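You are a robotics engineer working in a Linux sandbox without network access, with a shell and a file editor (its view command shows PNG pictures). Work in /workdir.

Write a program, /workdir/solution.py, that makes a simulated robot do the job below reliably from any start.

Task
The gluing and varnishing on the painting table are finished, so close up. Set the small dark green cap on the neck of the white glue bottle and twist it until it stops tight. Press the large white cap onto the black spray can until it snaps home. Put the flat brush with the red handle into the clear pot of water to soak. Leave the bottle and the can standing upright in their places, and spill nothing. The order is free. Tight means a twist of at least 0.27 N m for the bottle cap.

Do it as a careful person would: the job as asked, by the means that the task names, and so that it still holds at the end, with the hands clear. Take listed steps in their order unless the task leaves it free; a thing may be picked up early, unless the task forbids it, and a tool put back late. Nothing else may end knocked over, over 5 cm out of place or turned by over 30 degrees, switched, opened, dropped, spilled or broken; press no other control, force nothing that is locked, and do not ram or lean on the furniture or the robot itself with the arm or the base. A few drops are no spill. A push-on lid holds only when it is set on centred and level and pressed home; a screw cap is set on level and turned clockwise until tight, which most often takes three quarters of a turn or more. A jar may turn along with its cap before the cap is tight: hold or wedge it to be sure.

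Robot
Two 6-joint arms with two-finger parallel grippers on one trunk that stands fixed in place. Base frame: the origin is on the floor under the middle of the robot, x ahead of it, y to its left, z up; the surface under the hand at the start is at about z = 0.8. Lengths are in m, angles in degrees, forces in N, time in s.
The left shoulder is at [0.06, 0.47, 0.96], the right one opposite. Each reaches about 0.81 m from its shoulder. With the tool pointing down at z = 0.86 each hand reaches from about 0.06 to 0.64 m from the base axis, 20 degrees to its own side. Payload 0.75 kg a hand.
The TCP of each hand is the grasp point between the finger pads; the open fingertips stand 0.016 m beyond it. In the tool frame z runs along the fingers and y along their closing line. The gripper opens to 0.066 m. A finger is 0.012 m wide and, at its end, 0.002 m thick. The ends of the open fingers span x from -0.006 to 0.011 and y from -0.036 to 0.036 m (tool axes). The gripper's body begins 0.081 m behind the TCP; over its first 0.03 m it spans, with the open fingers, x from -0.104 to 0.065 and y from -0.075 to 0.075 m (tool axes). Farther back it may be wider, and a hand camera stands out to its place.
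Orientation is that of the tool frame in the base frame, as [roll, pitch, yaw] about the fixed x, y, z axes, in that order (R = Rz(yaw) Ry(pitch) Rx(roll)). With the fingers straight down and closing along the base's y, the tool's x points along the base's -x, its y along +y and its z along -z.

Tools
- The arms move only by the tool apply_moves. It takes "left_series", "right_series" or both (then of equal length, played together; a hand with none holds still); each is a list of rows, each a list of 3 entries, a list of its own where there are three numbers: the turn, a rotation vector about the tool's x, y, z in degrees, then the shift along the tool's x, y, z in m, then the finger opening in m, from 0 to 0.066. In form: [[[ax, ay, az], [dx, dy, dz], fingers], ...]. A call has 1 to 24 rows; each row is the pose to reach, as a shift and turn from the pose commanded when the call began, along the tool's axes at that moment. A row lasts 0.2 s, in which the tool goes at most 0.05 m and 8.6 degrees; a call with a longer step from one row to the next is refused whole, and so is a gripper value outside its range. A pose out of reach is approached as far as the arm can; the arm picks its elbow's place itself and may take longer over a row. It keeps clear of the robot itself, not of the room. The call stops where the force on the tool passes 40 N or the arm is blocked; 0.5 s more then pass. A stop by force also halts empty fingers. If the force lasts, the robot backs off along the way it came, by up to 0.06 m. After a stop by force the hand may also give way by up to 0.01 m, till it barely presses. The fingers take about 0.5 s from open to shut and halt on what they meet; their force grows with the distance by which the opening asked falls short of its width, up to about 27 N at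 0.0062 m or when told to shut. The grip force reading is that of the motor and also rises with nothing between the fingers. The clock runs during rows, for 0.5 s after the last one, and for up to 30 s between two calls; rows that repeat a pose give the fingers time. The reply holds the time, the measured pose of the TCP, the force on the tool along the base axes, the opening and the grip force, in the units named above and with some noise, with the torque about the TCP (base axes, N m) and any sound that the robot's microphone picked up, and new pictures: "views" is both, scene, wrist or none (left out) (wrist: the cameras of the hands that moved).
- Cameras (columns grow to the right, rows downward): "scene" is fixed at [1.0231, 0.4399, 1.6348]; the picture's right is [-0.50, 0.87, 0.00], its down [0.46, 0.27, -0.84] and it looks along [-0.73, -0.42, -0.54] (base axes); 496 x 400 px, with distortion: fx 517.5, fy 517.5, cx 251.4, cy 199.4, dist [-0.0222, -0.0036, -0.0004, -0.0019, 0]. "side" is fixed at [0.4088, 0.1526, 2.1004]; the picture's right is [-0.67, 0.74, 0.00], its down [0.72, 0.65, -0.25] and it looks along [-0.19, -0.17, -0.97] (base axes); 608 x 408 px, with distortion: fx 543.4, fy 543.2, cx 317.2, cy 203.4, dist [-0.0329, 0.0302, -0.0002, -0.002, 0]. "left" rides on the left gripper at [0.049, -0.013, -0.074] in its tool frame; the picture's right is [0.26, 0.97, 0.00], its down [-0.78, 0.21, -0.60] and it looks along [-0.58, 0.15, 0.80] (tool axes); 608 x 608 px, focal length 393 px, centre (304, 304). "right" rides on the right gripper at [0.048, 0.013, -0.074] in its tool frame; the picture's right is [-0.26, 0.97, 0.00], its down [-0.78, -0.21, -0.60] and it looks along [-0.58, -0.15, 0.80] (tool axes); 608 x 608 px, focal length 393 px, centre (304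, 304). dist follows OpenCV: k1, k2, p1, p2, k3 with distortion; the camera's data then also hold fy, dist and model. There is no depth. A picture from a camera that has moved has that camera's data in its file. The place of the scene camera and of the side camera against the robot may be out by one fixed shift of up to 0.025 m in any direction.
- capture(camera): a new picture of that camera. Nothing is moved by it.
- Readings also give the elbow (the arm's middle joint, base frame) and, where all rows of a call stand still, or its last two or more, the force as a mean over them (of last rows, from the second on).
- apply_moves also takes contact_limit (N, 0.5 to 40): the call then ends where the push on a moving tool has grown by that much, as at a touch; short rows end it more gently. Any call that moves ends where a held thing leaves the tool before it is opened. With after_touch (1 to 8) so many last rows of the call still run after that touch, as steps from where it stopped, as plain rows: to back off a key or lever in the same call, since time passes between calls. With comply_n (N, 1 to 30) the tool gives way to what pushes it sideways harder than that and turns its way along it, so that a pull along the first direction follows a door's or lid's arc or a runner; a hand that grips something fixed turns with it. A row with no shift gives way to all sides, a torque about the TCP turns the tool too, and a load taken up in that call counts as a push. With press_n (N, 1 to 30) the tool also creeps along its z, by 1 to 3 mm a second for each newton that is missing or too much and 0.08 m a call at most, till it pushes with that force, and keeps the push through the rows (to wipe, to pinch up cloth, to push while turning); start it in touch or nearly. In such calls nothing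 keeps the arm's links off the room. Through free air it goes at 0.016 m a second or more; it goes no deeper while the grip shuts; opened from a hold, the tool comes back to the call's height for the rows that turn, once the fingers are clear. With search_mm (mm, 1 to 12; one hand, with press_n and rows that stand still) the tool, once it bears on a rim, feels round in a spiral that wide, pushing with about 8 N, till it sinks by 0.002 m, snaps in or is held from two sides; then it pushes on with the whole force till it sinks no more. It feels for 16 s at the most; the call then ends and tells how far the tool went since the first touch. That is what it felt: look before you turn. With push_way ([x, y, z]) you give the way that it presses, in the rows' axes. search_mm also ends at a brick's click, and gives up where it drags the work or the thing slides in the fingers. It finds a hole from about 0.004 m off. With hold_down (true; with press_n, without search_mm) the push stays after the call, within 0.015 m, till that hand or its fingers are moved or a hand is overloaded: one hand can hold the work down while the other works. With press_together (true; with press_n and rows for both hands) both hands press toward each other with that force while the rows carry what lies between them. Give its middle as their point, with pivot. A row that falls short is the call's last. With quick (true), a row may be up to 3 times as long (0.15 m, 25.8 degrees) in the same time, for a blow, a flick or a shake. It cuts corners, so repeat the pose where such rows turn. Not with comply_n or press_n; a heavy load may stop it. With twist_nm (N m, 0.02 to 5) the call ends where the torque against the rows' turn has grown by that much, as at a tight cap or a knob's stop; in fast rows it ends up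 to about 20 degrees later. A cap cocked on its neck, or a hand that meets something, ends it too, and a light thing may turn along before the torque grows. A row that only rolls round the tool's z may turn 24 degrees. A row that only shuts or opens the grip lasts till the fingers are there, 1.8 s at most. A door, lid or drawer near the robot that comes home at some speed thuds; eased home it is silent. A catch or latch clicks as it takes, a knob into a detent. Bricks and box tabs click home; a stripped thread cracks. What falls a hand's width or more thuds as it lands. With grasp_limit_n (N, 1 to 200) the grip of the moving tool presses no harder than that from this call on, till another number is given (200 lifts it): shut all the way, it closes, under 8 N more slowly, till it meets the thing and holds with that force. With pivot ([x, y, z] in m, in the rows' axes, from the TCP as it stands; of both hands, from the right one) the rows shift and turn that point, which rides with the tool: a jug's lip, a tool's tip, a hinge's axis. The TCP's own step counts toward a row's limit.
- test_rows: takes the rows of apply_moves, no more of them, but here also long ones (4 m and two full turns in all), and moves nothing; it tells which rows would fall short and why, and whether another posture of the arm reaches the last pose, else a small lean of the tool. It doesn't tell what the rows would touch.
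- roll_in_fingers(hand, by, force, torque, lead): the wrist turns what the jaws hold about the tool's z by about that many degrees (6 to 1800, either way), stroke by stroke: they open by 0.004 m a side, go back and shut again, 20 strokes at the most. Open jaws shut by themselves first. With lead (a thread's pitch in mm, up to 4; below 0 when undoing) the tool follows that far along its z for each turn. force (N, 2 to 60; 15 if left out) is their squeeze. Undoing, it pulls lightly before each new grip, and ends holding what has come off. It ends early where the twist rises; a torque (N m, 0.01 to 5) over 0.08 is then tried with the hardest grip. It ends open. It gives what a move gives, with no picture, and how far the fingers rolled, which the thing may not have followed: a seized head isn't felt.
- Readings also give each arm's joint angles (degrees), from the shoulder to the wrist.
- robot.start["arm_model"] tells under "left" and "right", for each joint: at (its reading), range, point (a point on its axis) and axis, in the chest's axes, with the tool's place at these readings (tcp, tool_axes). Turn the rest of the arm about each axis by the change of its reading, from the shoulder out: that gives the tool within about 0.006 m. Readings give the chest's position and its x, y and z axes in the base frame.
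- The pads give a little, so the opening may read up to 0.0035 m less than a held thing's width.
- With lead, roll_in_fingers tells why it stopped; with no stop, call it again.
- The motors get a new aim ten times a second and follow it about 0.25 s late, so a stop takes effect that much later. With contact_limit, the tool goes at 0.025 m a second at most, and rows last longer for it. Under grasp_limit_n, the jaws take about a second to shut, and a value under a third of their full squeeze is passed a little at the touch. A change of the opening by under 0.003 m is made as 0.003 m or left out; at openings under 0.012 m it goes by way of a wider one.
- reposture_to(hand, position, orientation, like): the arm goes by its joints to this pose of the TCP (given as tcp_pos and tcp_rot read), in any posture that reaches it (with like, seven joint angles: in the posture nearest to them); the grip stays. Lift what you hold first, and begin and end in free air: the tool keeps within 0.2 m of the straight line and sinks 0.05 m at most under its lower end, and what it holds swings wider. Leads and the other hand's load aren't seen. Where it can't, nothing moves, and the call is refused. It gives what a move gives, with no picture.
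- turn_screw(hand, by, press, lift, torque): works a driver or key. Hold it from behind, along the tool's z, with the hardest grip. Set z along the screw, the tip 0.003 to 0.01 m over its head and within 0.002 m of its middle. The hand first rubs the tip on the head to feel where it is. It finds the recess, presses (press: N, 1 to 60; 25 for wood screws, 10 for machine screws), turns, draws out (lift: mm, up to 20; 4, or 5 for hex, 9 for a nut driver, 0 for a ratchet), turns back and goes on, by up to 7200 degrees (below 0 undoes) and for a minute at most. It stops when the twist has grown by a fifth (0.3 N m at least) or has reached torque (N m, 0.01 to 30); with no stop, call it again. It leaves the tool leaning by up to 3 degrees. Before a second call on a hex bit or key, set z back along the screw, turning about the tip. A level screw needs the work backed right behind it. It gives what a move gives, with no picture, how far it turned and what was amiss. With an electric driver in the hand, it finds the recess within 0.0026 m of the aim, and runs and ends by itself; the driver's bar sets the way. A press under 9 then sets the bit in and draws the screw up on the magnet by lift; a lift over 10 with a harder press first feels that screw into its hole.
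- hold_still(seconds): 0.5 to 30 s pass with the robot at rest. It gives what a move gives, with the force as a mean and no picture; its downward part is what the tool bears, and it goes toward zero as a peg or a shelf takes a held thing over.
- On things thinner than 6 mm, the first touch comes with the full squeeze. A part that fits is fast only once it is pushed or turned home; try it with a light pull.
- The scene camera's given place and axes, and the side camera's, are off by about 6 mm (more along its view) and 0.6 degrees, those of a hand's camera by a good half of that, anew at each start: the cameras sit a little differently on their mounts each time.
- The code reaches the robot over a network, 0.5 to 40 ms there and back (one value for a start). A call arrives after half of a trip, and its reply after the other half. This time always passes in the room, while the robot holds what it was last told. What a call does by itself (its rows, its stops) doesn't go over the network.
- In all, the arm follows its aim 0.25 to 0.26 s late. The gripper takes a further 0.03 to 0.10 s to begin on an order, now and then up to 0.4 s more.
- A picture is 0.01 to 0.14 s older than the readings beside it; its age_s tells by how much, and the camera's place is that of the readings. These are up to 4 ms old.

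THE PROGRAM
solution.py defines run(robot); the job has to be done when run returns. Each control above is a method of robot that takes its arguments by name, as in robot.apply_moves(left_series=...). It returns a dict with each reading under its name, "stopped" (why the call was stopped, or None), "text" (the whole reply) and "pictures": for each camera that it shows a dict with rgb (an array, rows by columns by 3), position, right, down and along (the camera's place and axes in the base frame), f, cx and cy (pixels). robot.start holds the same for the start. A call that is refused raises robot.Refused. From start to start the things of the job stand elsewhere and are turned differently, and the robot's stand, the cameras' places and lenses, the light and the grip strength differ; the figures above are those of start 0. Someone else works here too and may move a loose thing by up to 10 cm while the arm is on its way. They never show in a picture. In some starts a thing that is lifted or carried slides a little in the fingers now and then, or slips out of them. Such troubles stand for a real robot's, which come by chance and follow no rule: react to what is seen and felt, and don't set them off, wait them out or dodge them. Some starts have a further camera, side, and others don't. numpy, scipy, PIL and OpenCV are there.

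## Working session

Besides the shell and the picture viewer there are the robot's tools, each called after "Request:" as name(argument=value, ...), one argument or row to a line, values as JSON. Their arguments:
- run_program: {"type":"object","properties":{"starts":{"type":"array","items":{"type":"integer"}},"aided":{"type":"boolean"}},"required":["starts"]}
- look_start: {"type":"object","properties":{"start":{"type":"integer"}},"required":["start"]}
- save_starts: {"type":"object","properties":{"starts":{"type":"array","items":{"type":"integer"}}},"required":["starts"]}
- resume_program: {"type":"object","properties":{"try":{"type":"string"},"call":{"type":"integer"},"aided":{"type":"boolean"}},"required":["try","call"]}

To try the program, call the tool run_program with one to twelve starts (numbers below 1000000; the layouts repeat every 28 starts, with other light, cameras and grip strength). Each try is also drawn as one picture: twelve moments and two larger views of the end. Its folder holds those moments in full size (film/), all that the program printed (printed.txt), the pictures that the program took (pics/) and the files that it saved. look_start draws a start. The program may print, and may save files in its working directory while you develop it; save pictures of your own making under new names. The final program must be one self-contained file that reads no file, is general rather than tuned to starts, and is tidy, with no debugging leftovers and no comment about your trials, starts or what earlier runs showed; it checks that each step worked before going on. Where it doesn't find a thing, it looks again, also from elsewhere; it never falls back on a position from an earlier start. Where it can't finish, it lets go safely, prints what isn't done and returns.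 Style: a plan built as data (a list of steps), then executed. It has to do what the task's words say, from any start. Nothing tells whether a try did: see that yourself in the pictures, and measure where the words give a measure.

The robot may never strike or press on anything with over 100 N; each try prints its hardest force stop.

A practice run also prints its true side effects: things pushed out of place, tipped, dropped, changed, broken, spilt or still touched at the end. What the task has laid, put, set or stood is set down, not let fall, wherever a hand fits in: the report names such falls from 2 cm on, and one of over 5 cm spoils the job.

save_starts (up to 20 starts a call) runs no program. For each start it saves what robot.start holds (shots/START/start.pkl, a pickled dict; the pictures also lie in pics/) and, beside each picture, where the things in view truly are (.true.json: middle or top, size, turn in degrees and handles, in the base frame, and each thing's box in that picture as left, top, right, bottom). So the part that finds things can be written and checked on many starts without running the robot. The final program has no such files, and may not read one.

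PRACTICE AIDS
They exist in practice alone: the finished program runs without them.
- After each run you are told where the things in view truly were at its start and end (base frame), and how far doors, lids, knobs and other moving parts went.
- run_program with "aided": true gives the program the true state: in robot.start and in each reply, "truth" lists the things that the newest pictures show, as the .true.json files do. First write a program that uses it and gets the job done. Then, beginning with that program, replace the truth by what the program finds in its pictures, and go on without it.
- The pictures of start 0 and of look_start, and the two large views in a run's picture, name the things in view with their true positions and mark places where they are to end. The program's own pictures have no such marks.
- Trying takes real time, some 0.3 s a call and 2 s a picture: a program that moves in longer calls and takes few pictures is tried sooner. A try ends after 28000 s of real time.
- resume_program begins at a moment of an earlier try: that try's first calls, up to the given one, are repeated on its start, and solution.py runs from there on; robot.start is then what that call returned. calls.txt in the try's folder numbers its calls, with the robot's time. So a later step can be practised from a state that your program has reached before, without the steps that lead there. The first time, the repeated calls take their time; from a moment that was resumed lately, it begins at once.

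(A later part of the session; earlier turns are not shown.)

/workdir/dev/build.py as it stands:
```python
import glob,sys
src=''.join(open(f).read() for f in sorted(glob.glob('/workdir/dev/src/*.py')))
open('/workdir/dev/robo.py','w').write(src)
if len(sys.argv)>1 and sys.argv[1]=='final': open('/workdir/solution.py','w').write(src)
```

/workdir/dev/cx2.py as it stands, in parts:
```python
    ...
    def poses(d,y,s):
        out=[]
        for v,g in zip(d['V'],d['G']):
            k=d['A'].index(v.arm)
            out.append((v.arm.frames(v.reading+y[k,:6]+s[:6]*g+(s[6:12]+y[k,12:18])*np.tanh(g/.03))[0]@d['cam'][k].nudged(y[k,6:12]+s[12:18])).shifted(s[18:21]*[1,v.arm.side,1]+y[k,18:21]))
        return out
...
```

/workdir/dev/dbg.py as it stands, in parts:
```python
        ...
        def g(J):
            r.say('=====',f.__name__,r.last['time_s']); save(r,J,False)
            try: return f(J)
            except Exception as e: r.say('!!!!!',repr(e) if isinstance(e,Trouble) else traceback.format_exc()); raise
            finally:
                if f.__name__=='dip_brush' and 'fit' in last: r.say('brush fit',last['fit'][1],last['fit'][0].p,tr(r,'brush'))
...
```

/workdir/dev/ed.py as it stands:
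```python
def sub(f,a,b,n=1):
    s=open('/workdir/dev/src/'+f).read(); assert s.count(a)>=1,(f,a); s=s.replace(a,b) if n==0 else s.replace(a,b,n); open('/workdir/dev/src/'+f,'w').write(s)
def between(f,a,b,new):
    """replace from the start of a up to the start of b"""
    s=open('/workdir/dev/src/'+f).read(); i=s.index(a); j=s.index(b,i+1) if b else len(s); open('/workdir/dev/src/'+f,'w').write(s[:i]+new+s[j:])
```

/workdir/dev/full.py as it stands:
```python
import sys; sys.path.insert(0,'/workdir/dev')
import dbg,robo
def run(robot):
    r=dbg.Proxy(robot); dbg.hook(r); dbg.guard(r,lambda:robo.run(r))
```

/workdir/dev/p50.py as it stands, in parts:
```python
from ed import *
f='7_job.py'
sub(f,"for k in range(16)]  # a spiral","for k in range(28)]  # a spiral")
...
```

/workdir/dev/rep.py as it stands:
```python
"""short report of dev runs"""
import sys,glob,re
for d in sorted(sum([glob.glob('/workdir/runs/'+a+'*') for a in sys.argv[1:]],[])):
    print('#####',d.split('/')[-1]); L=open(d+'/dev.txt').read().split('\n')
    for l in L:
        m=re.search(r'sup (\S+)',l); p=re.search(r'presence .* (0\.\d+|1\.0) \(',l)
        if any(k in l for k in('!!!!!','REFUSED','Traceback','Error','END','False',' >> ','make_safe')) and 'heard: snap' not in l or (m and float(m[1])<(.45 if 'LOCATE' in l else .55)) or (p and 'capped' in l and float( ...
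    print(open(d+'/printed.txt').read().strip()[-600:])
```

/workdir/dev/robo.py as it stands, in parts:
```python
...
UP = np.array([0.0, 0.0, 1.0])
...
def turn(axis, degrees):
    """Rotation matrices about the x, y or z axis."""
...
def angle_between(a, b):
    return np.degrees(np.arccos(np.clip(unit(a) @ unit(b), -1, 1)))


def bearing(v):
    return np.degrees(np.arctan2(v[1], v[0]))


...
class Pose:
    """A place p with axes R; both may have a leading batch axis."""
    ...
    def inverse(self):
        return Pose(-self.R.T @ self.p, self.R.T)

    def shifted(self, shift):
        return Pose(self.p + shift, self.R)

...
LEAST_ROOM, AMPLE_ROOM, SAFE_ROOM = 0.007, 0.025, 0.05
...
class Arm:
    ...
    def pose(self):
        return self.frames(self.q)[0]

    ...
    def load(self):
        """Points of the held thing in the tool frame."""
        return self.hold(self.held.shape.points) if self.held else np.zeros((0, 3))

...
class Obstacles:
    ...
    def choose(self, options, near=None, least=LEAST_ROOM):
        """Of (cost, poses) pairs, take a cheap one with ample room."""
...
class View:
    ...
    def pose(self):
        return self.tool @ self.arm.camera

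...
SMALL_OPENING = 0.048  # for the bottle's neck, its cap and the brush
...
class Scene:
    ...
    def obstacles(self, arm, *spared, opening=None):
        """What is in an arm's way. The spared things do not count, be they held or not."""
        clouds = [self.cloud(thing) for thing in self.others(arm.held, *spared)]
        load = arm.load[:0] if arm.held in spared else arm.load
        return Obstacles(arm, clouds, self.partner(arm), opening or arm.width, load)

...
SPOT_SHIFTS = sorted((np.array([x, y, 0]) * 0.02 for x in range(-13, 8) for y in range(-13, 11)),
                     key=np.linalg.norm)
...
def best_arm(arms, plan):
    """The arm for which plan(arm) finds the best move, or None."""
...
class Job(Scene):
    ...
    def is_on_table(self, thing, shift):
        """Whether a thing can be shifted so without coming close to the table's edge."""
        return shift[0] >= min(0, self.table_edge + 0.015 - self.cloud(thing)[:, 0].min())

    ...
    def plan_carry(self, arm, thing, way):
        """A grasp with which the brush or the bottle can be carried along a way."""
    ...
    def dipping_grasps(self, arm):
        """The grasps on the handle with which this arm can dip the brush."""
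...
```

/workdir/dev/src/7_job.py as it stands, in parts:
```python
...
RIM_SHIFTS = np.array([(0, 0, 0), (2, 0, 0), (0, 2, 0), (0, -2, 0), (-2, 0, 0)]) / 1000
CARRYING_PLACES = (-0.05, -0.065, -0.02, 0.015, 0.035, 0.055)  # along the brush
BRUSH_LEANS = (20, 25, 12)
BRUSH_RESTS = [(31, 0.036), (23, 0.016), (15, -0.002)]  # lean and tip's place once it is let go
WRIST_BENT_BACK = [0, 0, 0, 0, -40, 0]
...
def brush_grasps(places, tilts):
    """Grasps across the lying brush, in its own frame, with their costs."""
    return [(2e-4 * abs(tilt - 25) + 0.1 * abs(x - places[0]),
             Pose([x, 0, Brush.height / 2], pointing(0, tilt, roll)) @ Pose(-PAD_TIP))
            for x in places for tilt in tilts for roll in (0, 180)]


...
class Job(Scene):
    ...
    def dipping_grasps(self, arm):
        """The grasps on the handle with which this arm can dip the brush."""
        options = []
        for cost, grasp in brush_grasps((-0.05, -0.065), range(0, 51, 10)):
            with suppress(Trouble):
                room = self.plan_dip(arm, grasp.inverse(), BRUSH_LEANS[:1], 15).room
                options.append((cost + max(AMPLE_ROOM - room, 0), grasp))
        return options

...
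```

```bash
cd /workdir/dev; export OMP_NUM_THREADS=1; cp -r src src_old9; python - <<'E'
from ed import *
sub('7_job.py',"brush_grasps((-0.05, -0.065), range(0, 51, 10))","brush_grasps([DIPPING_PLACE], range(0, 51, 10))")
sub('7_job.py',"CARRYING_PLACES = (-0.05, -0.065, -0.02, 0.015, 0.035, 0.055)  # along the brush\n","CARRYING_PLACES = (-0.05, -0.065, -0.02, 0.015, 0.035, 0.055)  # along the brush\nDIPPING_PLACE = -0.045  # clear of the pot's rim and of the handle's tapered end\n")
E
python build.py; cp full.py ../solution.py; cat t39.py; cat dbg.py
```

```text
"""room for dipping, by grasp place"""
from dbg import *
import glob,sys,re,time
seen={}
for d in sorted(glob.glob('/workdir/runs/052_*')+glob.glob('/workdir/runs/049_*')+glob.glob('/workdir/runs/042_*')+glob.glob('/workdir/runs/040_*')): seen[int(d.split('start')[1])%28]=d
bg=brush_grasps
class Done(Exception): pass
def carry(s,arm,thing,spot):
    s.moves.append((thing.name[:3],np.round(spot-thing.pose.p,2)[:2].tolist())); thing.pose=thing.pose.over(spot)
Job.carry=carry; Job.park=lambda s,*a:None
def pick_up(s,arm,thing,plan,*a):
    m=plan(); g=thing.pose.inverse()@m.poses[1]; dip=s.plan_dip(arm,g.inverse())
    raise Done('%s t%.0f room %.0f/%.0f'%(arm.name[0],angle_between(g.axis,-UP),m.room*1e3,dip.room*1e3))
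Job.pick_up=pick_up
for k in sorted(seen)[int(sys.argv[1])::2]:
    d=seen[k]; n=int(re.search(r'(\d+) ===== take_brush',open(d+'/dev.txt').read())[1]); o=[]
    for place in (-.065,-.05,-.04,-.033):
        J=pickle.load(open(d+'/ck_%03d.pkl'%n,'rb'))[0]; J.moves=[]
        robo.brush_grasps=lambda p,t:bg((place,) if len(p)<3 else p,t)
        try: J.take_brush()
        except (Done,Trouble) as e: o.append(str(e)+''.join(map(str,J.moves)))
    print(k,' | '.join(o),flush=True)
"""dev hooks: logs estimates against the truth, checkpoints"""
import robo,pickle,os,time,traceback,numpy as np,cv2
from robo import *
from harness import Proxy
NM={'bottle':'glue bottle','bottle cap':'bottle cap','can':'spray can','can cap':'spray can cap','pot':'brush pot','brush':'small brush'}
def tr(r,name):
    t=r.truth.get(NM[name]); return t and (t['centre'],t.get('yaw'),t.get('tilt'))
def hook(r):
    last={}
    bf=robo.best_fit
    def best_fit(fits):
        o=bf(fits); last['fit']=o; return o
    robo.best_fit=best_fit
    loc=Scene.locate
    def locate(s,thing,views):
        b=thing.pose; ok=loc(s,thing,views); p,sup=last['fit'][:2]; t=tr(r,thing.name)
        r.say('LOCATE',thing.name+'!EDGE'*isinstance(thing.shape,BrushOnEdge),len(views),ok,'sup',round(sup,2),'p',p and p.p,'moved',b and p and np.round((p.p-b.p)*1e3,1),'err',t and p and np.round((p.p[:2]-t[0][:2])*1e3,1))
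        return ok
    Scene.locate=locate
    sp=Scene.spot
    def spot(s,thing,view):
        b=thing.pose; ok=sp(s,thing,view); p,sup=last['fit']; t=tr(r,thing.name)
        r.say('locate',thing.name,1,ok,'sup',round(sup,2),'p',p.p,'moved',np.round((p.p-b.p)*1e3,1),'err',t and np.round((p.p[:2]-t[0][:2])*1e3,1))
        overlay(r,view,thing.shape,p,'loc_'+thing.name)
        return ok
    Scene.spot=spot
    ch=Scene.check_hold
    def check_hold(s,arm,view):
        b=arm.hold; n=arm.held.name; sh=arm.held.shape
        fits=[]; tk=robo.track
        def track(*a): fits.append(tk(*a)); return fits[-1]
        robo.track=track
        try: return ch(s,arm,view)
        finally:
            robo.track=tk; h=arm.hold; p=view.tool@h
            sup=max(f[1] for f in fits if h is b or np.linalg.norm(f[0].p-p.p)<1e-6)
            r.say('hold',n,'sup',round(sup,2),'p',np.round(h.p*1e3,1),'change',np.round((h.p-b.p)*1e3,1),np.round(to_rotvec(h.R@b.R.T),1),'w',arm.width,'truth',tr(r,n))
            overlay(r,view,sh,p,'hold_'+n)
    Scene.check_hold=check_hold
    pr=Scene.seems_gone
    def seems_gone(s,thing,view):
        o=pr(s,thing,view); r.say('gone?',thing.name,int(o),round(last['fit'][1],2),tr(r,thing.name)); return o
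    Scene.seems_gone=seems_gone
    lc=Job.leave_cap
    def leave_cap(s,arm,vessel,height):
        tk=robo.track
        def track(shape,*a):
            o=tk(shape,*a); r.say('presence',vessel.name,'' if shape is vessel.shape else 'capped',round(o[1],2),tr(r,vessel.name)); overlay(r,a[2],shape,o[0],'pres_'+vessel.name+'c'*(shape is not vessel.shape)); return o
        robo.track=track
        try: return lc(s,arm,vessel,height)
        finally: robo.track=tk
    Job.leave_cap=leave_cap
    ps=Arm.press
    def press(s,*a,**k):
        o=ps(s,*a,**k); r.say('press',a[:2],'p',s.pose.p,'F',s.force,'Mz',s.moment[2],'q6',round(s.q[5])); return o
    Arm.press=press
    def wrap(f):
        def g(J):
            r.say('=====',f.__name__,r.last['time_s']); save(r,J,False)
            try: return f(J)
            except Exception as e: r.say('!!!!!',repr(e) if isinstance(e,Trouble) else traceback.format_exc()); raise
            finally:
                if f.__name__=='dip_brush' and 'fit' in last: r.say('brush fit',last['fit'][1],last['fit'][0].p,tr(r,'brush'))
        return g
    for t in {id(t):t for t in PLAN}.values(): t.steps=[wrap(f) for f in t.steps]
    Scene.make_safe=wrap(Scene.make_safe)
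    sn=Scene.snap
    def snap(s,arm):
        last['view']=sn(s,arm); return last['view']
    Scene.snap=snap
    re=Arm.reach
    def reach(s,goal,*a,**k):
        n=r.n; o=re(s,goal,*a,**k); e=goal.offset_to(s.pose)
        r.say('reach',s.name,goal.p,'calls',r.n-n,'err',np.round(e[:3]*1e3,1),np.round(e[3:],1),'q',np.round(s.q)); return o
    Arm.reach=reach
    rp=Arm.reposture
    def reposture(s,q):
        q0=s.q; t=r.last['time_s']
        try: rp(s,q)
        finally: r.say('reposture',s.name,np.round(q0),'->',np.round(q),'err',np.round(s.q-q,1),'dt',r.last['time_s']-t)
    Arm.reposture=reposture
    jw=Arm.jaws
    def jaws(s,o,**k):
        jw(s,o,**k); r.say('jaws',s.name,o,'->',s.width,'at',s.pose.p)
    Arm.jaws=jaws
def overlay(r,v,sh,pose,tag):
    im=v.rgb[...,::-1].copy(); im[v.free==0]=im[v.free==0]//2+np.uint8([60,0,0])
    uv=v.project(sh.outline((pose.inverse()@v.pose).p)[0],pose)
    for u in uv.clip(-1e4,1e4): cv2.circle(im,tuple(int(k) for k in np.rint(u*8)),9,(0,0,255),-1,cv2.LINE_AA,3)
    os.makedirs('ov',exist_ok=True); cv2.imwrite('ov/%03d_%s.jpg'%(r.n,tag.replace(' ','_')),im)
def save(r,S,say=True):
    S.robot=None; an=S.angles; S.angles=None
    for x in S.arms: x.robot=None
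    pickle.dump((S,r.n,r.start,r.truth),open('ck_%03d.pkl'%r.n,'wb')); S.robot=r; S.angles=an
    for x in S.arms: x.robot=r
    if say: r.say('checkpoint',r.n)
def restore(r,f):
    S,r.n,r.start,r.truth=pickle.load(open(f,'rb')); S.robot=r; S.angles=cycle(OTHER_ANGLES); next(S.angles)
    for x in S.arms: x.robot=r
    return S
def state(r,a,*names):
    r.say('   ',a.name,'p',a.pose.p,'F',a.force,'M',a.moment,'w',a.width,'q6',round(a.q[5],1),*[tr(r,n) for n in names])
def guard(r,f):
    try: f()
    except Exception: r.say(traceback.format_exc())
    r.say('END',r.last['time_s'],'grip',max(l.get('left_grasp_force',0) for l in r.log),max(l.get('right_grasp_force',0) for l in r.log))
    r.save()
```

Request:
run_program(
  starts=[153,157,181,138,182,183,184,185,186,187,188,189],
  aided=true,
)

```text
start 153: the program ran to its end; ended at 534 s after 342 calls; force stops 0; side effects: none; picture: runs/053_start153/film.png
truly, at the start (base frame, m): glue bottle middle [0.473, 0.139, 0.878], turned -62.0 degrees; spray can middle [0.517, -0.267, 0.905], turned -41.0 degrees; small brush middle [0.377, -0.033, 0.805], turned 96.0 degrees; brush pot middle [0.48, -0.024, 0.86], turned -160.0 degrees; spray nozzle middle [0.517, -0.267, 1.022], slid to -0.0 (shut 0.0, open 0.003); bottle cap middle [0.39, 0.13, 0.809], turned -90.0 degrees; spray can cap middle [0.41, -0.31, 0.827], turned -90.0 degrees
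truly, at the end (base frame, m): glue bottle middle [0.472, 0.139, 0.878], turned -59.0 degrees; spray can middle [0.516, -0.267, 0.905], turned -42.0 degrees; small brush middle [0.5, -0.004, 0.897], turned -134.0 degrees; brush pot middle [0.48, -0.024, 0.86], turned -160.0 degrees; spray can cap middle [0.516, -0.267, 1.016], turned -42.0 degrees; spray nozzle middle [0.516, -0.267, 1.022], slid to -0.0 (shut 0.0, open 0.003); bottle cap middle [0.472, 0.139, 0.951], turned 143.0 degrees
truly, parts that move: spray nozzle slides from 0 (shut) to 3 (open) mm: -0 at the start, -0 to -0 on the way, -0 at the end
The painting table is closed up.

start 157: the program ran to its end; ended at 458 s after 283 calls; force stops 0; side effects: none; picture: runs/053_start157/film.png
truly, at the start (base frame, m): glue bottle middle [0.394, 0.174, 0.878], turned 144.0 degrees; spray can middle [0.381, -0.137, 0.905], turned 122.0 degrees; small brush middle [0.249, -0.15, 0.805], turned -69.0 degrees; brush pot middle [0.385, -0.001, 0.86], turned -15.0 degrees; spray nozzle middle [0.381, -0.137, 1.022], slid to -0.0 (shut 0.0, open 0.003); bottle cap middle [0.29, 0.13, 0.809], turned -90.0 degrees; spray can cap middle [0.31, -0.31, 0.827], turned -90.0 degrees
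truly, at the end (base frame, m): glue bottle middle [0.395, 0.174, 0.878], turned 140.0 degrees; spray can middle [0.381, -0.137, 0.905], turned 122.0 degrees; small brush middle [0.398, 0.023, 0.896], turned -117.0 degrees; brush pot middle [0.385, -0.001, 0.86], turned -15.0 degrees; spray can cap middle [0.381, -0.137, 1.016], turned -77.0 degrees; spray nozzle middle [0.381, -0.137, 1.022], slid to -0.0 (shut 0.0, open 0.003); bottle cap middle [0.395, 0.174, 0.951], turned -1.0 degrees
truly, parts that move: spray nozzle slides from 0 (shut) to 3 (open) mm: -0 at the start, -0 to -0 on the way, -0 at the end
The painting table is closed up.

start 181: the program ran to its end; ended at 467 s after 292 calls; force stops 0; side effects: none; picture: runs/053_start181/film.png
truly, at the start (base frame, m): glue bottle middle [0.473, 0.139, 0.878], turned -62.0 degrees; spray can middle [0.517, -0.267, 0.905], turned -41.0 degrees; small brush middle [0.377, -0.033, 0.805], turned 96.0 degrees; brush pot middle [0.48, -0.024, 0.86], turned -160.0 degrees; spray nozzle middle [0.517, -0.267, 1.022], slid to -0.0 (shut 0.0, open 0.003); spray can cap middle [0.41, -0.31, 0.827], turned -90.0 degrees; bottle cap middle [0.39, 0.13, 0.809], turned -90.0 degrees
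truly, at the end (base frame, m): glue bottle middle [0.477, 0.139, 0.878], turned -63.0 degrees; spray can middle [0.517, -0.267, 0.905], turned -41.0 degrees; small brush middle [0.502, -0.005, 0.897], turned -132.0 degrees; brush pot middle [0.48, -0.024, 0.86], turned -160.0 degrees; spray can cap middle [0.517, -0.267, 1.016], turned -45.0 degrees; spray nozzle middle [0.517, -0.267, 1.022], slid to -0.0 (shut 0.0, open 0.003); bottle cap middle [0.477, 0.139, 0.951], turned 125.0 degrees
truly, parts that move: spray nozzle slides from 0 (shut) to 3 (open) mm: -0 at the start, -0 to -0 on the way, -0 at the end
The painting table is closed up.

start 138: the program ran to its end; ended at 492 s after 316 calls; force stops 0; side effects: none; picture: runs/053_start138/film.png
truly, at the start (base frame, m): glue bottle middle [0.36, 0.246, 0.878], turned -67.0 degrees; spray can middle [0.388, -0.163, 0.905], turned -156.0 degrees; small brush middle [0.261, 0.135, 0.805], turned -82.0 degrees; brush pot middle [0.405, -0.004, 0.86], turned 118.0 degrees; spray nozzle middle [0.388, -0.163, 1.022], slid to -0.0 (shut 0.0, open 0.003); bottle cap middle [0.34, 0.18, 0.809], turned -90.0 degrees; spray can cap middle [0.36, -0.26, 0.827], turned -90.0 degrees
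truly, at the end (base frame, m): glue bottle middle [0.361, 0.249, 0.878], turned -69.0 degrees; spray can middle [0.388, -0.163, 0.905], turned -157.0 degrees; small brush middle [0.429, -0.02, 0.897], turned 140.0 degrees; brush pot middle [0.405, -0.004, 0.86], turned 118.0 degrees; bottle cap middle [0.361, 0.249, 0.951], turned 93.0 degrees; spray can cap middle [0.388, -0.163, 1.016], turned -60.0 degrees; spray nozzle middle [0.388, -0.163, 1.022], slid to -0.0 (shut 0.0, open 0.003)
truly, parts that move: spray nozzle slides from 0 (shut) to 3 (open) mm: -0 at the start, -0 to -0 on the way, -0 at the end
The painting table is closed up.

start 182: the program ran to its end; ended at 483 s after 307 calls; force stops 0; side effects: none; picture: runs/053_start182/film.png
truly, at the start (base frame, m): glue bottle middle [0.413, 0.069, 0.878], turned 42.0 degrees; spray can middle [0.315, -0.202, 0.905], turned -3.0 degrees; small brush middle [0.279, -0.055, 0.805], turned 84.0 degrees; brush pot middle [0.388, -0.039, 0.86], turned 105.0 degrees; spray nozzle middle [0.315, -0.202, 1.022], slid to -0.0 (shut 0.0, open 0.003); bottle cap middle [0.29, 0.13, 0.809], turned -90.0 degrees; spray can cap middle [0.31, -0.31, 0.827], turned -90.0 degrees
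truly, at the end (base frame, m): glue bottle middle [0.411, 0.068, 0.878], turned 40.0 degrees; spray can middle [0.316, -0.202, 0.905], turned -2.0 degrees; small brush middle [0.4, -0.033, 0.887], turned -149.0 degrees; brush pot middle [0.388, -0.039, 0.86], turned 105.0 degrees; spray can cap middle [0.316, -0.202, 1.016], turned -77.0 degrees; spray nozzle middle [0.316, -0.202, 1.022], slid to -0.0 (shut 0.0, open 0.003); bottle cap middle [0.411, 0.068, 0.951], turned 102.0 degrees
truly, parts that move: spray nozzle slides from 0 (shut) to 3 (open) mm: -0 at the start, -0 to -0 on the way, -0 at the end
The painting table is closed up.

start 183: the program ran to its end; ended at 452 s after 288 calls; force stops 0; side effects: none; picture: runs/053_start183/film.png
truly, at the start (base frame, m): glue bottle middle [0.414, 0.191, 0.878], turned -122.0 degrees; spray can middle [0.394, -0.207, 0.905], turned 86.0 degrees; small brush middle [0.243, -0.078, 0.805], turned -87.0 degrees; brush pot middle [0.362, -0.04, 0.86], turned 64.0 degrees; spray nozzle middle [0.394, -0.207, 1.022], slid to -0.0 (shut 0.0, open 0.003); spray can cap middle [0.31, -0.26, 0.827], turned -90.0 degrees; bottle cap middle [0.29, 0.18, 0.809], turned -90.0 degrees
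truly, at the end (base frame, m): glue bottle middle [0.415, 0.191, 0.878], turned -122.0 degrees; spray can middle [0.397, -0.212, 0.905], turned 84.0 degrees; small brush middle [0.375, -0.017, 0.895], turned -121.0 degrees; brush pot middle [0.362, -0.04, 0.86], turned 64.0 degrees; spray can cap middle [0.397, -0.212, 1.016], turned -143.0 degrees; spray nozzle middle [0.397, -0.212, 1.022], slid to -0.0 (shut 0.0, open 0.003); bottle cap middle [0.415, 0.191, 0.951], turned 115.0 degrees
truly, parts that move: spray nozzle slides from 0 (shut) to 3 (open) mm: -0 at the start, -0 to -0 on the way, -0 at the end
The painting table is closed up.

start 184: the program ran to its end; ended at 489 s after 284 calls; force stops 0; side effects: none; picture: runs/053_start184/film.png
truly, at the start (base frame, m): glue bottle middle [0.408, 0.155, 0.878], turned 143.0 degrees; spray can middle [0.306, -0.098, 0.905], turned 33.0 degrees; small brush middle [0.292, 0.112, 0.805], turned 94.0 degrees; brush pot middle [0.443, -0.001, 0.86], turned -5.0 degrees; spray nozzle middle [0.306, -0.098, 1.022], slid to -0.0 (shut 0.0, open 0.003); bottle cap middle [0.34, 0.23, 0.809], turned -90.0 degrees; spray can cap middle [0.36, -0.21, 0.827], turned -90.0 degrees
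truly, at the end (base frame, m): glue bottle middle [0.408, 0.158, 0.878], turned 143.0 degrees; spray can middle [0.306, -0.099, 0.905], turned 32.0 degrees; small brush middle [0.461, -0.013, 0.892], turned 144.0 degrees; brush pot middle [0.443, -0.001, 0.86], turned -5.0 degrees; spray can cap middle [0.306, -0.099, 1.016], turned -95.0 degrees; spray nozzle middle [0.306, -0.099, 1.022], slid to -0.0 (shut 0.0, open 0.003); bottle cap middle [0.408, 0.158, 0.951], turned 137.0 degrees
truly, parts that move: spray nozzle slides from 0 (shut) to 3 (open) mm: -0 at the start, -0 to -0 on the way, -0 at the end
The painting table is closed up.

start 185: the program ran to its end; ended at 572 s after 331 calls; force stops 0; side effects: none; picture: runs/053_start185/film.png
truly, at the start (base frame, m): glue bottle middle [0.394, 0.174, 0.878], turned 144.0 degrees; spray can middle [0.381, -0.137, 0.905], turned 122.0 degrees; small brush middle [0.249, -0.15, 0.805], turned -69.0 degrees; brush pot middle [0.385, -0.001, 0.86], turned -15.0 degrees; spray nozzle middle [0.381, -0.137, 1.022], slid to -0.0 (shut 0.0, open 0.003); bottle cap middle [0.29, 0.13, 0.809], turned -90.0 degrees; spray can cap middle [0.31, -0.31, 0.827], turned -90.0 degrees
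truly, at the end (base frame, m): glue bottle middle [0.393, 0.174, 0.878], turned 143.0 degrees; spray can middle [0.381, -0.137, 0.905], turned 122.0 degrees; small brush middle [0.413, 0.007, 0.897], turned -162.0 degrees; brush pot middle [0.386, -0.001, 0.86], turned -15.0 degrees; spray can cap middle [0.381, -0.137, 1.016], turned -76.0 degrees; spray nozzle middle [0.381, -0.137, 1.022], slid to -0.0 (shut 0.0, open 0.003); bottle cap middle [0.393, 0.174, 0.951], turned 152.0 degrees
truly, parts that move: spray nozzle slides from 0 (shut) to 3 (open) mm: -0 at the start, -0 to -0 on the way, -0 at the end
Trouble while trying to put the brush into the pot: the brush is not where it was.
The painting table is closed up.

start 186: the program ran to its end; ended at 903 s after 597 calls; force stops 0; side effects: none; picture: runs/053_start186/film.png
truly, at the start (base frame, m): glue bottle middle [0.477, 0.208, 0.878], turned 145.0 degrees; spray can middle [0.508, -0.228, 0.905], turned 54.0 degrees; small brush middle [0.347, -0.024, 0.805], turned 94.0 degrees; brush pot middle [0.459, -0.08, 0.86], turned 106.0 degrees; spray nozzle middle [0.508, -0.228, 1.022], slid to -0.0 (shut 0.0, open 0.003); spray can cap middle [0.41, -0.31, 0.827], turned -90.0 degrees; bottle cap middle [0.39, 0.13, 0.809], turned -90.0 degrees
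truly, at the end (base frame, m): glue bottle middle [0.476, 0.209, 0.878], turned 139.0 degrees; spray can middle [0.509, -0.23, 0.905], turned 53.0 degrees; small brush middle [0.478, -0.062, 0.896], turned -136.0 degrees; brush pot middle [0.459, -0.08, 0.86], turned 106.0 degrees; spray can cap middle [0.509, -0.23, 1.016], turned -67.0 degrees; spray nozzle middle [0.509, -0.23, 1.022], slid to -0.0 (shut 0.0, open 0.003); bottle cap middle [0.476, 0.209, 0.951], turned 92.0 degrees
truly, parts that move: spray nozzle slides from 0 (shut) to 3 (open) mm: -0 at the start, -0 to -0 on the way, -0 at the end
Trouble while trying to set the green cap on the glue bottle: stopped in row 5 (left hand): the held thing left the tool; the commanded pose is now the measured one.
The painting table is closed up.

start 187: the program ran to its end; ended at 581 s after 353 calls; force stops 0; side effects: none; picture: runs/053_start187/film.png
truly, at the start (base frame, m): glue bottle middle [0.484, 0.021, 0.878], turned -132.0 degrees; spray can middle [0.387, -0.221, 0.905], turned 23.0 degrees; small brush middle [0.313, -0.068, 0.805], turned -99.0 degrees; brush pot middle [0.472, -0.097, 0.86], turned -148.0 degrees; spray nozzle middle [0.387, -0.221, 1.022], slid to -0.0 (shut 0.0, open 0.003); spray can cap middle [0.41, -0.31, 0.827], turned -90.0 degrees; bottle cap middle [0.39, 0.13, 0.809], turned -90.0 degrees
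truly, at the end (base frame, m): glue bottle middle [0.48, 0.026, 0.878], turned -131.0 degrees; spray can middle [0.387, -0.221, 0.905], turned 24.0 degrees; small brush middle [0.496, -0.088, 0.895], turned -163.0 degrees; brush pot middle [0.472, -0.097, 0.86], turned -148.0 degrees; spray can cap middle [0.387, -0.221, 1.016], turned -97.0 degrees; spray nozzle middle [0.387, -0.221, 1.022], slid to -0.0 (shut 0.0, open 0.003); bottle cap middle [0.48, 0.026, 0.951], turned 110.0 degrees
truly, parts that move: spray nozzle slides from 0 (shut) to 3 (open) mm: -0 at the start, -0 to -0 on the way, -0 at the end
Trouble while trying to set the green cap on the glue bottle: stopped in row 1 (left hand): the held thing left the tool; the commanded pose is now the measured one.
The painting table is closed up.

start 188: the program ran to its end; ended at 481 s after 314 calls; force stops 0; side effects: none; picture: runs/053_start188/film.png
truly, at the start (base frame, m): glue bottle middle [0.457, 0.194, 0.878], turned -48.0 degrees; spray can middle [0.459, -0.193, 0.905], turned 5.0 degrees; small brush middle [0.311, -0.117, 0.805], turned 53.0 degrees; brush pot middle [0.454, -0.002, 0.86], turned 72.0 degrees; spray nozzle middle [0.459, -0.193, 1.022], slid to -0.0 (shut 0.0, open 0.003); bottle cap middle [0.34, 0.18, 0.809], turned -90.0 degrees; spray can cap middle [0.36, -0.26, 0.827], turned -90.0 degrees
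truly, at the end (base frame, m): glue bottle middle [0.459, 0.191, 0.878], turned -47.0 degrees; spray can middle [0.46, -0.195, 0.905], turned 4.0 degrees; small brush middle [0.457, 0.011, 0.887], turned -111.0 degrees; brush pot middle [0.454, -0.002, 0.86], turned 72.0 degrees; spray can cap middle [0.46, -0.195, 1.016], turned -42.0 degrees; spray nozzle middle [0.46, -0.195, 1.022], slid to -0.0 (shut 0.0, open 0.003); bottle cap middle [0.459, 0.191, 0.951], turned 50.0 degrees
truly, parts that move: spray nozzle slides from 0 (shut) to 3 (open) mm: -0 at the start, -0 to -0 on the way, -0 at the end
The painting table is closed up.

start 189: the program ran to its end; ended at 925 s after 475 calls; force stops 0; side effects: none; picture: runs/053_start189/film.png
truly, at the start (base frame, m): glue bottle middle [0.42, 0.261, 0.878], turned -51.0 degrees; spray can middle [0.394, -0.049, 0.905], turned 99.0 degrees; small brush middle [0.267, 0.023, 0.805], turned -102.0 degrees; brush pot middle [0.434, 0.117, 0.86], turned -127.0 degrees; spray nozzle middle [0.394, -0.049, 1.022], slid to -0.0 (shut 0.0, open 0.003); spray can cap middle [0.36, -0.21, 0.827], turned -90.0 degrees; bottle cap middle [0.34, 0.23, 0.809], turned -90.0 degrees
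truly, at the end (base frame, m): glue bottle middle [0.422, 0.263, 0.878], turned -51.0 degrees; spray can middle [0.394, -0.049, 0.905], turned 99.0 degrees; small brush middle [0.309, 0.049, 0.805], turned -127.0 degrees; brush pot middle [0.434, 0.117, 0.86], turned -127.0 degrees; bottle cap middle [0.422, 0.263, 0.951], turned -163.0 degrees; spray can cap middle [0.394, -0.049, 1.016], turned -81.0 degrees; spray nozzle middle [0.394, -0.049, 1.022], slid to -0.0 (shut 0.0, open 0.003)
truly, parts that move: spray nozzle slides from 0 (shut) to 3 (open) mm: -0 at the start, -0 to -0 on the way, -0 at the end
Trouble while trying to put the brush into the pot: stopped in row 12 (left hand): the held thing left the tool; the commanded pose is now the measured one.
Trouble while trying to put the brush into the pot: the left hand has no room to work.
Trouble while trying to put the brush into the pot: the left hand has no room to work.
Trouble while trying to put the brush into the pot: the left hand has no room to work.
Trouble while trying to put the brush into the pot: the left hand has no room to work.
Trouble while trying to put the brush into the pot: the left hand has no room to work.
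Not done: put the brush into the pot.
```

```bash
cd /workdir/dev; python rep.py 053 | cut -c1-200
```

```text
##### 053_start138
 91 locate pot 1 True sup 0.54 p [0.405, -0.0062, 0.8] moved [-0.2, 0.2, -0.8] err [-0.0, -2.2]
316 END 492.5 grip 27.6 27.6
The painting table is closed up.
##### 053_start153
342 END 534.1 grip 31.7 31.8
The painting table is closed up.
##### 053_start157
283 END 457.6 grip 26.7 26.4
The painting table is closed up.
##### 053_start181
292 END 466.9 grip 27.5 27.5
The painting table is closed up.
##### 053_start182
 33 LOCATE pot 16 True sup 0.44 p [0.3816, -0.0428, 0.8006] moved None err [-6.4, -3.8]
307 END 482.7 grip 25.6 25.9
The painting table is closed up.
##### 053_start183
288 END 451.5 grip 33.6 33.6
The painting table is closed up.
##### 053_start184
226 locate bottle 1 True sup 0.5 p [0.4064, 0.1647, 0.8006] moved [-3.4, 3.5, 0.8] err [-0.6, 7.7]
242 locate bottle 1 True sup 0.52 p [0.4052, 0.1655, 0.8033] moved [0.3, -1.0, 1.7] err [0.2, 6.5]
284 END 488.8 grip 23.9 23.7
The painting table is closed up.
##### 053_start185
 72 locate brush 1 False sup 0.38 p [0.2458, -0.1411, 0.8019] moved [-6.5, 6.5, -0.1] err [7.8, -73.1]
 72 !!!!! Trouble('the brush is not where it was')
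 72 ===== make_safe 161.1
331 END 572.1 grip 29.6 29.6
Trouble while trying to put the brush into the pot: the brush is not where it was.
The painting table is closed up.
##### 053_start186
 69 locate brush 1 True sup 0.47 p [0.351, -0.0235, 0.8011] moved [1.5, 0.9, 0.4] err [4.0, 0.5]
159    >> apply_moves ['stopped in row 5 (left hand): the held thing left the tool; the commanded pose is now the measured one']
159 !!!!! Trouble('stopped in row 5 (left hand): the held thing left the tool; the commanded pose is now the measured one')
159 ===== make_safe 294.6
490 locate bottle 1 True sup 0.53 p [0.3359, 0.065, 0.8027] moved [-3.8, 2.0, 0.0] err [-2.1, 3.0]
493 locate bottle 1 True sup 0.47 p [0.337, 0.0655, 0.8034] moved [1.1, 0.4, 0.6] err [-1.0, 3.5]
538    >> apply_moves ["left hand out of reach, approached as far as the arm can: row 1 (row 1: the arm can't take that pose from this posture; short by 0.0 m and 3.0 degrees)"]
597 END 903.1 grip 33.8 33.7
Trouble while trying to set the green cap on the glue bottle: stopped in row 5 (left hand): the held thing left the tool; the commanded pose is now the measured one.
The painting table is closed up.
##### 053_start187
124    >> apply_moves ['stopped in row 1 (left hand): the held thing left the tool; the commanded pose is now the measured one']
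124 !!!!! Trouble('stopped in row 1 (left hand): the held thing left the tool; the commanded pose is now the measured one')
124 ===== make_safe 239.7
353 END 581.3 grip 33.8 33.3
Trouble while trying to set the green cap on the glue bottle: stopped in row 1 (left hand): the held thing left the tool; the commanded pose is now the measured one.
The painting table is closed up.
##### 053_start188
251    >> apply_moves ["left hand out of reach, approached as far as the arm can: row 1 (row 1: the arm can't take that pose from this posture; short by 0.0 m and 4.0 degrees)"]
314 END 480.6 grip 33.7 33.8
The painting table is closed up.
##### 053_start189
 87    >> apply_moves ['stopped in row 12 (left hand): the held thing left the tool; the commanded pose is now the measured one']
 87 !!!!! Trouble('stopped in row 12 (left hand): the held thing left the tool; the commanded pose is now the measured one')
 87 ===== make_safe 176.0
126 !!!!! Trouble('the left hand has no room to work')
126 ===== make_safe 251.6
162 !!!!! Trouble('the left hand has no room to work')
162 ===== make_safe 343.6
194 !!!!! Trouble('the left hand has no room to work')
194 ===== make_safe 434.2
228 !!!!! Trouble('the left hand has no room to work')
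228 ===== make_safe 528.8
264 !!!!! Trouble('the left hand has no room to work')
264 ===== make_safe 623.7
475 END 925.2 grip 33.9 33.8
he brush into the pot: stopped in row 12 (left hand): the held thing left the tool; the commanded pose is now the measured one.
Trouble while trying to put the brush into the pot: the left hand has no room to work.
Trouble while trying to put the brush into the pot: the left hand has no room to work.
Trouble while trying to put the brush into the pot: the left hand has no room to work.
Trouble while trying to put the brush into the pot: the left hand has no room to work.
Trouble while trying to put the brush into the pot: the left hand has no room to work.
Not done: put the brush into the pot.
```

```bash
cd /workdir/runs/053_start189; grep -n -E "=====|hold|jaws|!!!!!|LOCATE brush|locate brush" dev.txt | sed -n 1,90p | cut -c1-210
```

```text
1:  0 ===== survey 0.0
7: 33 LOCATE brush 16 True sup 0.59 p [0.2687, 0.0263, 0.7994] moved None err [1.7, 3.3]
8: 33 ===== take_can_cap 65.6
15: 47 jaws right 0.0 -> 0.0644 at [0.3675, -0.2042, 0.8443]
17: 50 hold can cap sup 0.95 p [17.8, 0.3, 38.8] change [-2.4, -1.1, -0.7] [-0.2, 0.1, -0.1] w 0.0644 truth ([0.364, -0.21, 0.852], -92.0, 1)
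18: 50 ===== press_can_cap 113.2
19: 52 hold can cap sup 0.81 p [17.9, 0.1, 38.0] change [0.1, -0.2, -0.9] [-0.2, 0.1, 0.0] w 0.0644 truth ([0.293, -0.003, 1.101], -82.0, 1)
22: 56 hold can cap sup 0.88 p [17.9, 0.3, 38.7] change [-0.0, 0.2, 0.7] [-0.2, 0.1, 0.0] w 0.0644 truth ([0.396, -0.048, 1.068], -82.0, 1)
30: 65 jaws right 0.066 -> 0.0659 at [0.3967, -0.0466, 1.0255]
34: 69 ===== park 144.5
35: 70 ===== lay_brush_flat 149.5
36: 70 ===== take_brush 149.5
37: 71 jaws left 0.048 -> 0.0479 at [0.2768, 0.3516, 1.1612]
38: 74 locate brush 1 True sup 0.74 p [0.2691, 0.0247, 0.7994] moved [0.4, -1.6, -0.0] err [2.1, 1.7]
40: 77 locate brush 1 True sup 0.74 p [0.2695, 0.0232, 0.8017] moved [0.4, -1.5, 2.3] err [2.5, 0.2]
43: 83 jaws left 0.0 -> 0.0158 at [0.2792, 0.0744, 0.8159]
45: 86 hold brush sup 0.89 p [42.0, -1.2, 35.3] change [-2.4, 0.1, 4.5] [0.2, -6.3, -0.9] w 0.0158 truth ([0.267, 0.023, 0.833], -101.0, 11)
46: 86 ===== dip_brush 171.8
48: 87 !!!!! Trouble('stopped in row 12 (left hand): the held thing left the tool; the commanded pose is now the measured one')
50: 87 ===== make_safe 176.0
51: 88 jaws left 0.048 -> 0.0479 at [0.2936, 0.0605, 0.9351]
57:126 LOCATE brush 14 True sup 0.55 p [0.3116, 0.0521, 0.8] moved [42.1, 28.9, -1.7] err [2.6, 3.1]
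58:126 ===== park 251.6
59:126 ===== lay_brush_flat 251.6
60:126 ===== take_brush 251.6
61:126 !!!!! Trouble('the left hand has no room to work')
62:126 ===== make_safe 251.6
67:162 LOCATE brush 14 True sup 0.6 p [0.3118, 0.0517, 0.7984] moved [0.2, -0.4, -1.6] err [2.8, 2.7]
68:162 ===== park 343.6
69:162 ===== lay_brush_flat 343.6
70:162 ===== take_brush 343.6
71:162 !!!!! Trouble('the left hand has no room to work')
72:162 ===== make_safe 343.6
77:194 LOCATE brush 14 True sup 0.61 p [0.3117, 0.052, 0.7994] moved [-0.1, 0.4, 1.0] err [2.7, 3.0]
78:194 ===== park 434.2
79:194 ===== lay_brush_flat 434.2
80:194 ===== take_brush 434.2
81:194 !!!!! Trouble('the left hand has no room to work')
82:194 ===== make_safe 434.2
87:228 LOCATE brush 14 True sup 0.57 p [0.3119, 0.0522, 0.7996] moved [0.3, 0.1, 0.2] err [2.9, 3.2]
88:228 ===== park 528.8
89:228 ===== lay_brush_flat 528.8
90:228 ===== take_brush 528.8
91:228 !!!!! Trouble('the left hand has no room to work')
92:228 ===== make_safe 528.8
97:264 LOCATE brush 14 True sup 0.6 p [0.3117, 0.0516, 0.7992] moved [-0.2, -0.5, -0.4] err [2.7, 2.6]
98:264 ===== park 623.7
99:264 ===== lay_brush_flat 623.7
100:264 ===== take_brush 623.7
101:264 !!!!! Trouble('the left hand has no room to work')
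102:264 ===== make_safe 623.7
103:264 ===== park 623.7
104:264 ===== bring_bottle 623.7
110:278 jaws left 0.0 -> 0.0234 at [0.4255, 0.2615, 0.9577]
112:282 hold bottle sup 0.88 p [0.8, -0.0, 158.3] change [-2.7, -0.1, 1.7] [0.1, -0.4, 0.0] w 0.0234 truth ([0.422, 0.26, 0.891], -50.0, 1)
114:286 hold bottle sup 0.8 p [-0.9, 0.3, 154.2] change [-1.7, 0.3, -4.2] [-0.2, -1.4, -0.0] w 0.0234 truth ([0.42, 0.261, 0.921], -50.0, 1)
116:289 hold bottle sup 0.79 p [-0.9, 0.4, 154.2] change [-0.0, 0.1, 0.0] [-0.0, -0.0, -0.0] w 0.0234 truth ([0.409, 0.252, 0.916], -50.0, 1)
118:292 hold bottle sup 0.72 p [-0.9, 0.4, 154.1] change [0.0, -0.0, -0.1] [-0.0, -0.0, -0.0] w 0.0234 truth ([0.388, 0.23, 0.915], -51.0, 1)
120:294 hold bottle sup 0.77 p [-0.7, 0.5, 154.1] change [0.2, 0.1, 0.0] [-0.1, 0.1, -0.0] w 0.0234 truth ([0.37, 0.212, 0.915], -50.0, 1)
122:298 hold bottle sup 0.84 p [-0.3, 0.4, 156.5] change [0.5, -0.1, 2.4] [0.2, 0.5, -0.0] w 0.0234 truth ([0.349, 0.191, 0.918], -50.0, 1)
124:302 hold bottle sup 0.77 p [-0.0, 0.2, 157.0] change [0.2, -0.2, 0.5] [0.1, 0.2, 0.0] w 0.0234 truth ([0.331, 0.17, 0.918], -50.0, 0)
126:305 hold bottle sup 0.74 p [-0.2, -0.1, 157.1] change [-0.2, -0.3, 0.1] [0.1, -0.1, 0.0] w 0.0234 truth ([0.309, 0.153, 0.916], -50.0, 1)
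128:307 hold bottle sup 0.82 p [-0.6, 0.3, 156.6] change [-0.4, 0.4, -0.5] [-0.2, -0.3, -0.0] w 0.0234 truth ([0.299, 0.142, 0.916], -50.0, 1)
129:308 hold bottle sup 0.79 p [-1.1, 0.2, 155.9] change [-0.4, -0.1, -0.7] [0.1, -0.3, 0.0] w 0.0234 truth ([0.299, 0.142, 0.916], -50.0, 1)
131:312 jaws left 0.048 -> 0.0482 at [0.3056, 0.1426, 0.9547]
134:315 ===== take_bottle_cap 701.1
140:326 jaws left 0.0 -> 0.0284 at [0.343, 0.2307, 0.8175]
142:329 hold bottle cap sup 0.83 p [-2.1, 0.1, 19.2] change [-1.9, 0.1, -0.1] [-0.2, -0.0, 0.0] w 0.0284 truth ([0.339, 0.231, 0.835], -89.0, 0)
143:329 ===== set_bottle_cap 719.7
144:332 hold bottle cap sup 0.86 p [-2.4, 0.0, 19.7] change [-0.3, -0.0, 0.6] [0.1, -0.0, 0.0] w 0.0284 truth ([0.326, 0.149, 1.016], 17.0, 1)
147:335 hold bottle cap sup 0.86 p [-2.1, -0.1, 19.4] change [0.3, -0.1, -0.3] [0.3, -0.0, 0.0] w 0.0284 truth ([0.3, 0.149, 0.985], 17.0, 0)
168:366 jaws left 0.048 -> 0.0482 at [0.2983, 0.1474, 0.9663]
172:369 ===== park 776.6
173:370 ===== hold_bottle 781.3
180:384 jaws right 0.0 -> 0.0497 at [0.3051, 0.1523, 0.8822]
181:384 ===== screw_bottle_cap 803.0
187:396 jaws left 0.0 -> 0.0284 at [0.3015, 0.1432, 0.9706]
196:405 jaws left 0.048 -> 0.0482 at [0.3008, 0.1428, 0.962]
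198:411 jaws left 0.0 -> 0.0281 at [0.301, 0.1426, 0.9651]
207:419 ===== release_bottle 847.5
208:420 jaws left 0.048 -> 0.0479 at [0.3025, 0.1418, 0.9589]
210:423 jaws right 0.066 -> 0.0659 at [0.3042, 0.1514, 0.8848]
213:427 ===== park 858.1
215:432 ===== return_bottle 879.2
221:440 jaws left 0.0 -> 0.0284 at [0.302, 0.1397, 0.9582]
223:443 hold bottle sup 0.85 p [0.8, -0.9, 159.4] change [-1.6, -0.8, 0.9] [0.2, 0.2, 0.0] w 0.0284 truth ([0.298, 0.141, 0.888], -51.0, 0)
225:446 hold bottle sup 0.86 p [1.0, -0.9, 159.6] change [0.2, 0.0, 0.2] [-0.0, 0.1, 0.0] w 0.0284 truth ([0.298, 0.142, 0.891], -51.0, 1)
227:448 hold bottle sup 0.86 p [1.0, -0.9, 159.7] change [0.0, -0.0, 0.1] [0.0, 0.0, -0.0] w 0.0284 truth ([0.307, 0.151, 0.891], -51.0, 1)
229:451 hold bottle sup 0.86 p [1.0, -1.0, 159.8] change [-0.0, -0.1, 0.1] [0.0, -0.0, -0.0] w 0.0284 truth ([0.328, 0.173, 0.892], -51.0, 1)
231:454 hold bottle sup 0.82 p [1.0, -0.9, 159.7] change [0.1, 0.1, -0.1] [-0.0, 0.0, 0.0] w 0.0284 truth ([0.348, 0.193, 0.892], -51.0, 1)
```

```bash
cd /workdir/dev; export OMP_NUM_THREADS=1; ls ../runs/053_start189/ | head -40; cat t32.py; tail -n 5 mc4.txt; cat > t40.py <<'E'
from dbg import *
import sys,time
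J=pickle.load(open('/workdir/runs/053_start189/ck_126.pkl','rb'))[0]
b=J.brush
print(b.pose.p,bearing(b.pose.R[:,0]),J.table_edge,{n:t.pose.p.round(3).tolist() for n,t in J.things.items()})
for arm in J.arms:
    print(arm.name,np.round(arm.q))
    try: m=J.plan_carry(arm,b,[]); print('carry',m.room,(b.pose.inverse()@m.poses[1]).p)
    except Trouble as e: print(e)
grasps={arm:J.dipping_grasps(arm) for arm in J.arms}
print({a.name:[round(angle_between(g.axis,-UP)) for c,g in gs] for a,gs in grasps.items()})
def plan(arm,room):
    options=[(cost,[(b.pose@g).shifted(.025*UP),b.pose@g]) for cost,g in grasps[arm]]
    return J.obstacles(arm,b,opening=SMALL_OPENING).choose(options,least=room)
here=b.pose
for ang in (0,30,45,-45,-90):
    t=time.time(); n=0; ok=[]
    for s in SPOT_SHIFTS:
        b.pose=here
        if not J.is_on_table(b,s): continue
        b.pose=Pose(here.p+s,turn('z',ang)@here.R); n+=1
        if best_arm(J.arms,lambda a:plan(a,LEAST_ROOM)): ok.append(s[:2].round(2).tolist())
    print(ang,n,len(ok),ok[:8],round(time.time()-t,1))
E
timeout 500 python t40.py
```

```text
calls.txt
ck_000.pkl
ck_033.pkl
ck_050.pkl
ck_069.pkl
ck_070.pkl
ck_086.pkl
ck_087.pkl
ck_126.pkl
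ck_162.pkl
ck_194.pkl
ck_228.pkl
ck_264.pkl
ck_315.pkl
ck_329.pkl
ck_369.pkl
ck_370.pkl
ck_384.pkl
ck_419.pkl
ck_427.pkl
ck_432.pkl
ck_474.pkl
dev.txt
film
film.png
log.pkl
ov
pics
printed.txt
solution.py
"""re-run the failed cases"""
from dbg import *
import glob,sys,re,time
class Done(Exception): pass
def carry(s,arm,thing,spot):
    m=s.plan_carry(arm,thing,s.low_way(arm,thing,spot)); g=thing.pose.inverse()@m.poses[1]
    s.moves.append((thing.name,np.round(spot-thing.pose.p,2)[:2].tolist(),round(g([PAD_TIP])[0,0],3),round(angle_between(g.axis,-UP)),round(m.room*1e3))); thing.pose=thing.pose.over(spot)
Job.carry=carry
Job.park=lambda s,*a:None
def pick_up(s,arm,thing,plan,*a): plan(); raise Done
Job.pick_up=pick_up
for k in sys.argv[1:]:
  for l in [l for l in open('mc%s.txt'%k) if ' ok ' not in l]:
    m=re.match(r'(\S+) (\[.*?\]) (\S+)',l); d='/workdir/runs/'+m[1]
    n=int(re.search(r'(\d+) ===== take_brush',open(d+'/dev.txt').read())[1])
    J=pickle.load(open(d+'/ck_%03d.pkl'%n,'rb'))[0]; b=J.brush; J.moves=[]
    b.pose=Pose([*eval(m[2]),.8],turn('z',float(m[3]))); t=time.time()
    try: J.take_brush()
    except Done: o='ok'
    except Trouble as e: o=str(e)
    print(l[:l.index('there')],o,J.moves,'%.0fs'%(time.time()-t),flush=True)
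049_start162 [0.214, -0.007] 102 pot [-0.15, -0.03] ok [] 2s
040_start131 [0.374, -0.026] -99 pot [-0.1, 0.06] ok [('brush', [-0.02, 0.02])] 2s
049_start165 [0.313, -0.016] -53 pot [-0.15, -0.02] ok [] 1s
040_start139 [0.294, -0.111] 100 pot [-0.09, -0.08] ok [] 2s
040_start131 [0.382, -0.023] -99 pot [-0.09, 0.07] there is no spot with room to work on the brush [] 23s
[0.31157731 0.0520529  0.80002305] -126.98842481356525 0.24400000000000008 {'bottle': [0.424, 0.263, 0.799], 'bottle cap': [0.343, 0.233, 0.8], 'can': [0.395, -0.046, 0.801], 'pot': [0.437, 0.119, 0.801], 'brush': [0.312, 0.052, 0.8]}
left [ 31. -20.  92.  -0. 106.  46.]
carry 0.020262199069636177 [0.0144384  0.         0.01675519]
right [ 31. -20.  92.  -1. 106.  45.]
carry 0.01983208176955632 [-6.14150635e-02 -5.55111512e-17  1.62092921e-02]
{'left': [0, 0, 10, 10, 20, 20, 30, 30, 40, 40, 50, 50], 'right': [0, 0]}
0 192 15 [[0.14, 0.18], [0.12, 0.2], [0.14, 0.2], [0.06, -0.24], [0.08, -0.24], [0.1, -0.24], [0.14, -0.22], [0.04, -0.26]] 2.6
30 192 39 [[0.0, -0.02], [0.0, -0.04], [0.0, 0.04], [0.02, -0.04], [0.0, -0.06], [0.0, 0.06], [0.02, -0.06], [0.02, 0.06]] 4.3
45 192 53 [[0.0, 0.0], [0.0, -0.02], [0.0, 0.02], [0.02, 0.0], [0.02, 0.02], [0.0, -0.04], [0.0, 0.04], [0.02, 0.04]] 4.7
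-45 192 36 [[0.14, 0.12], [0.14, 0.14], [0.12, -0.16], [0.12, 0.16], [0.14, -0.16], [0.14, 0.16], [0.12, -0.18], [0.12, 0.18]] 2.1
-90 192 44 [[0.06, -0.16], [0.0, -0.18], [0.04, -0.18], [0.14, -0.12], [0.06, -0.18], [0.08, -0.18], [0.14, -0.14], [0.0, -0.2]] 1.4
```

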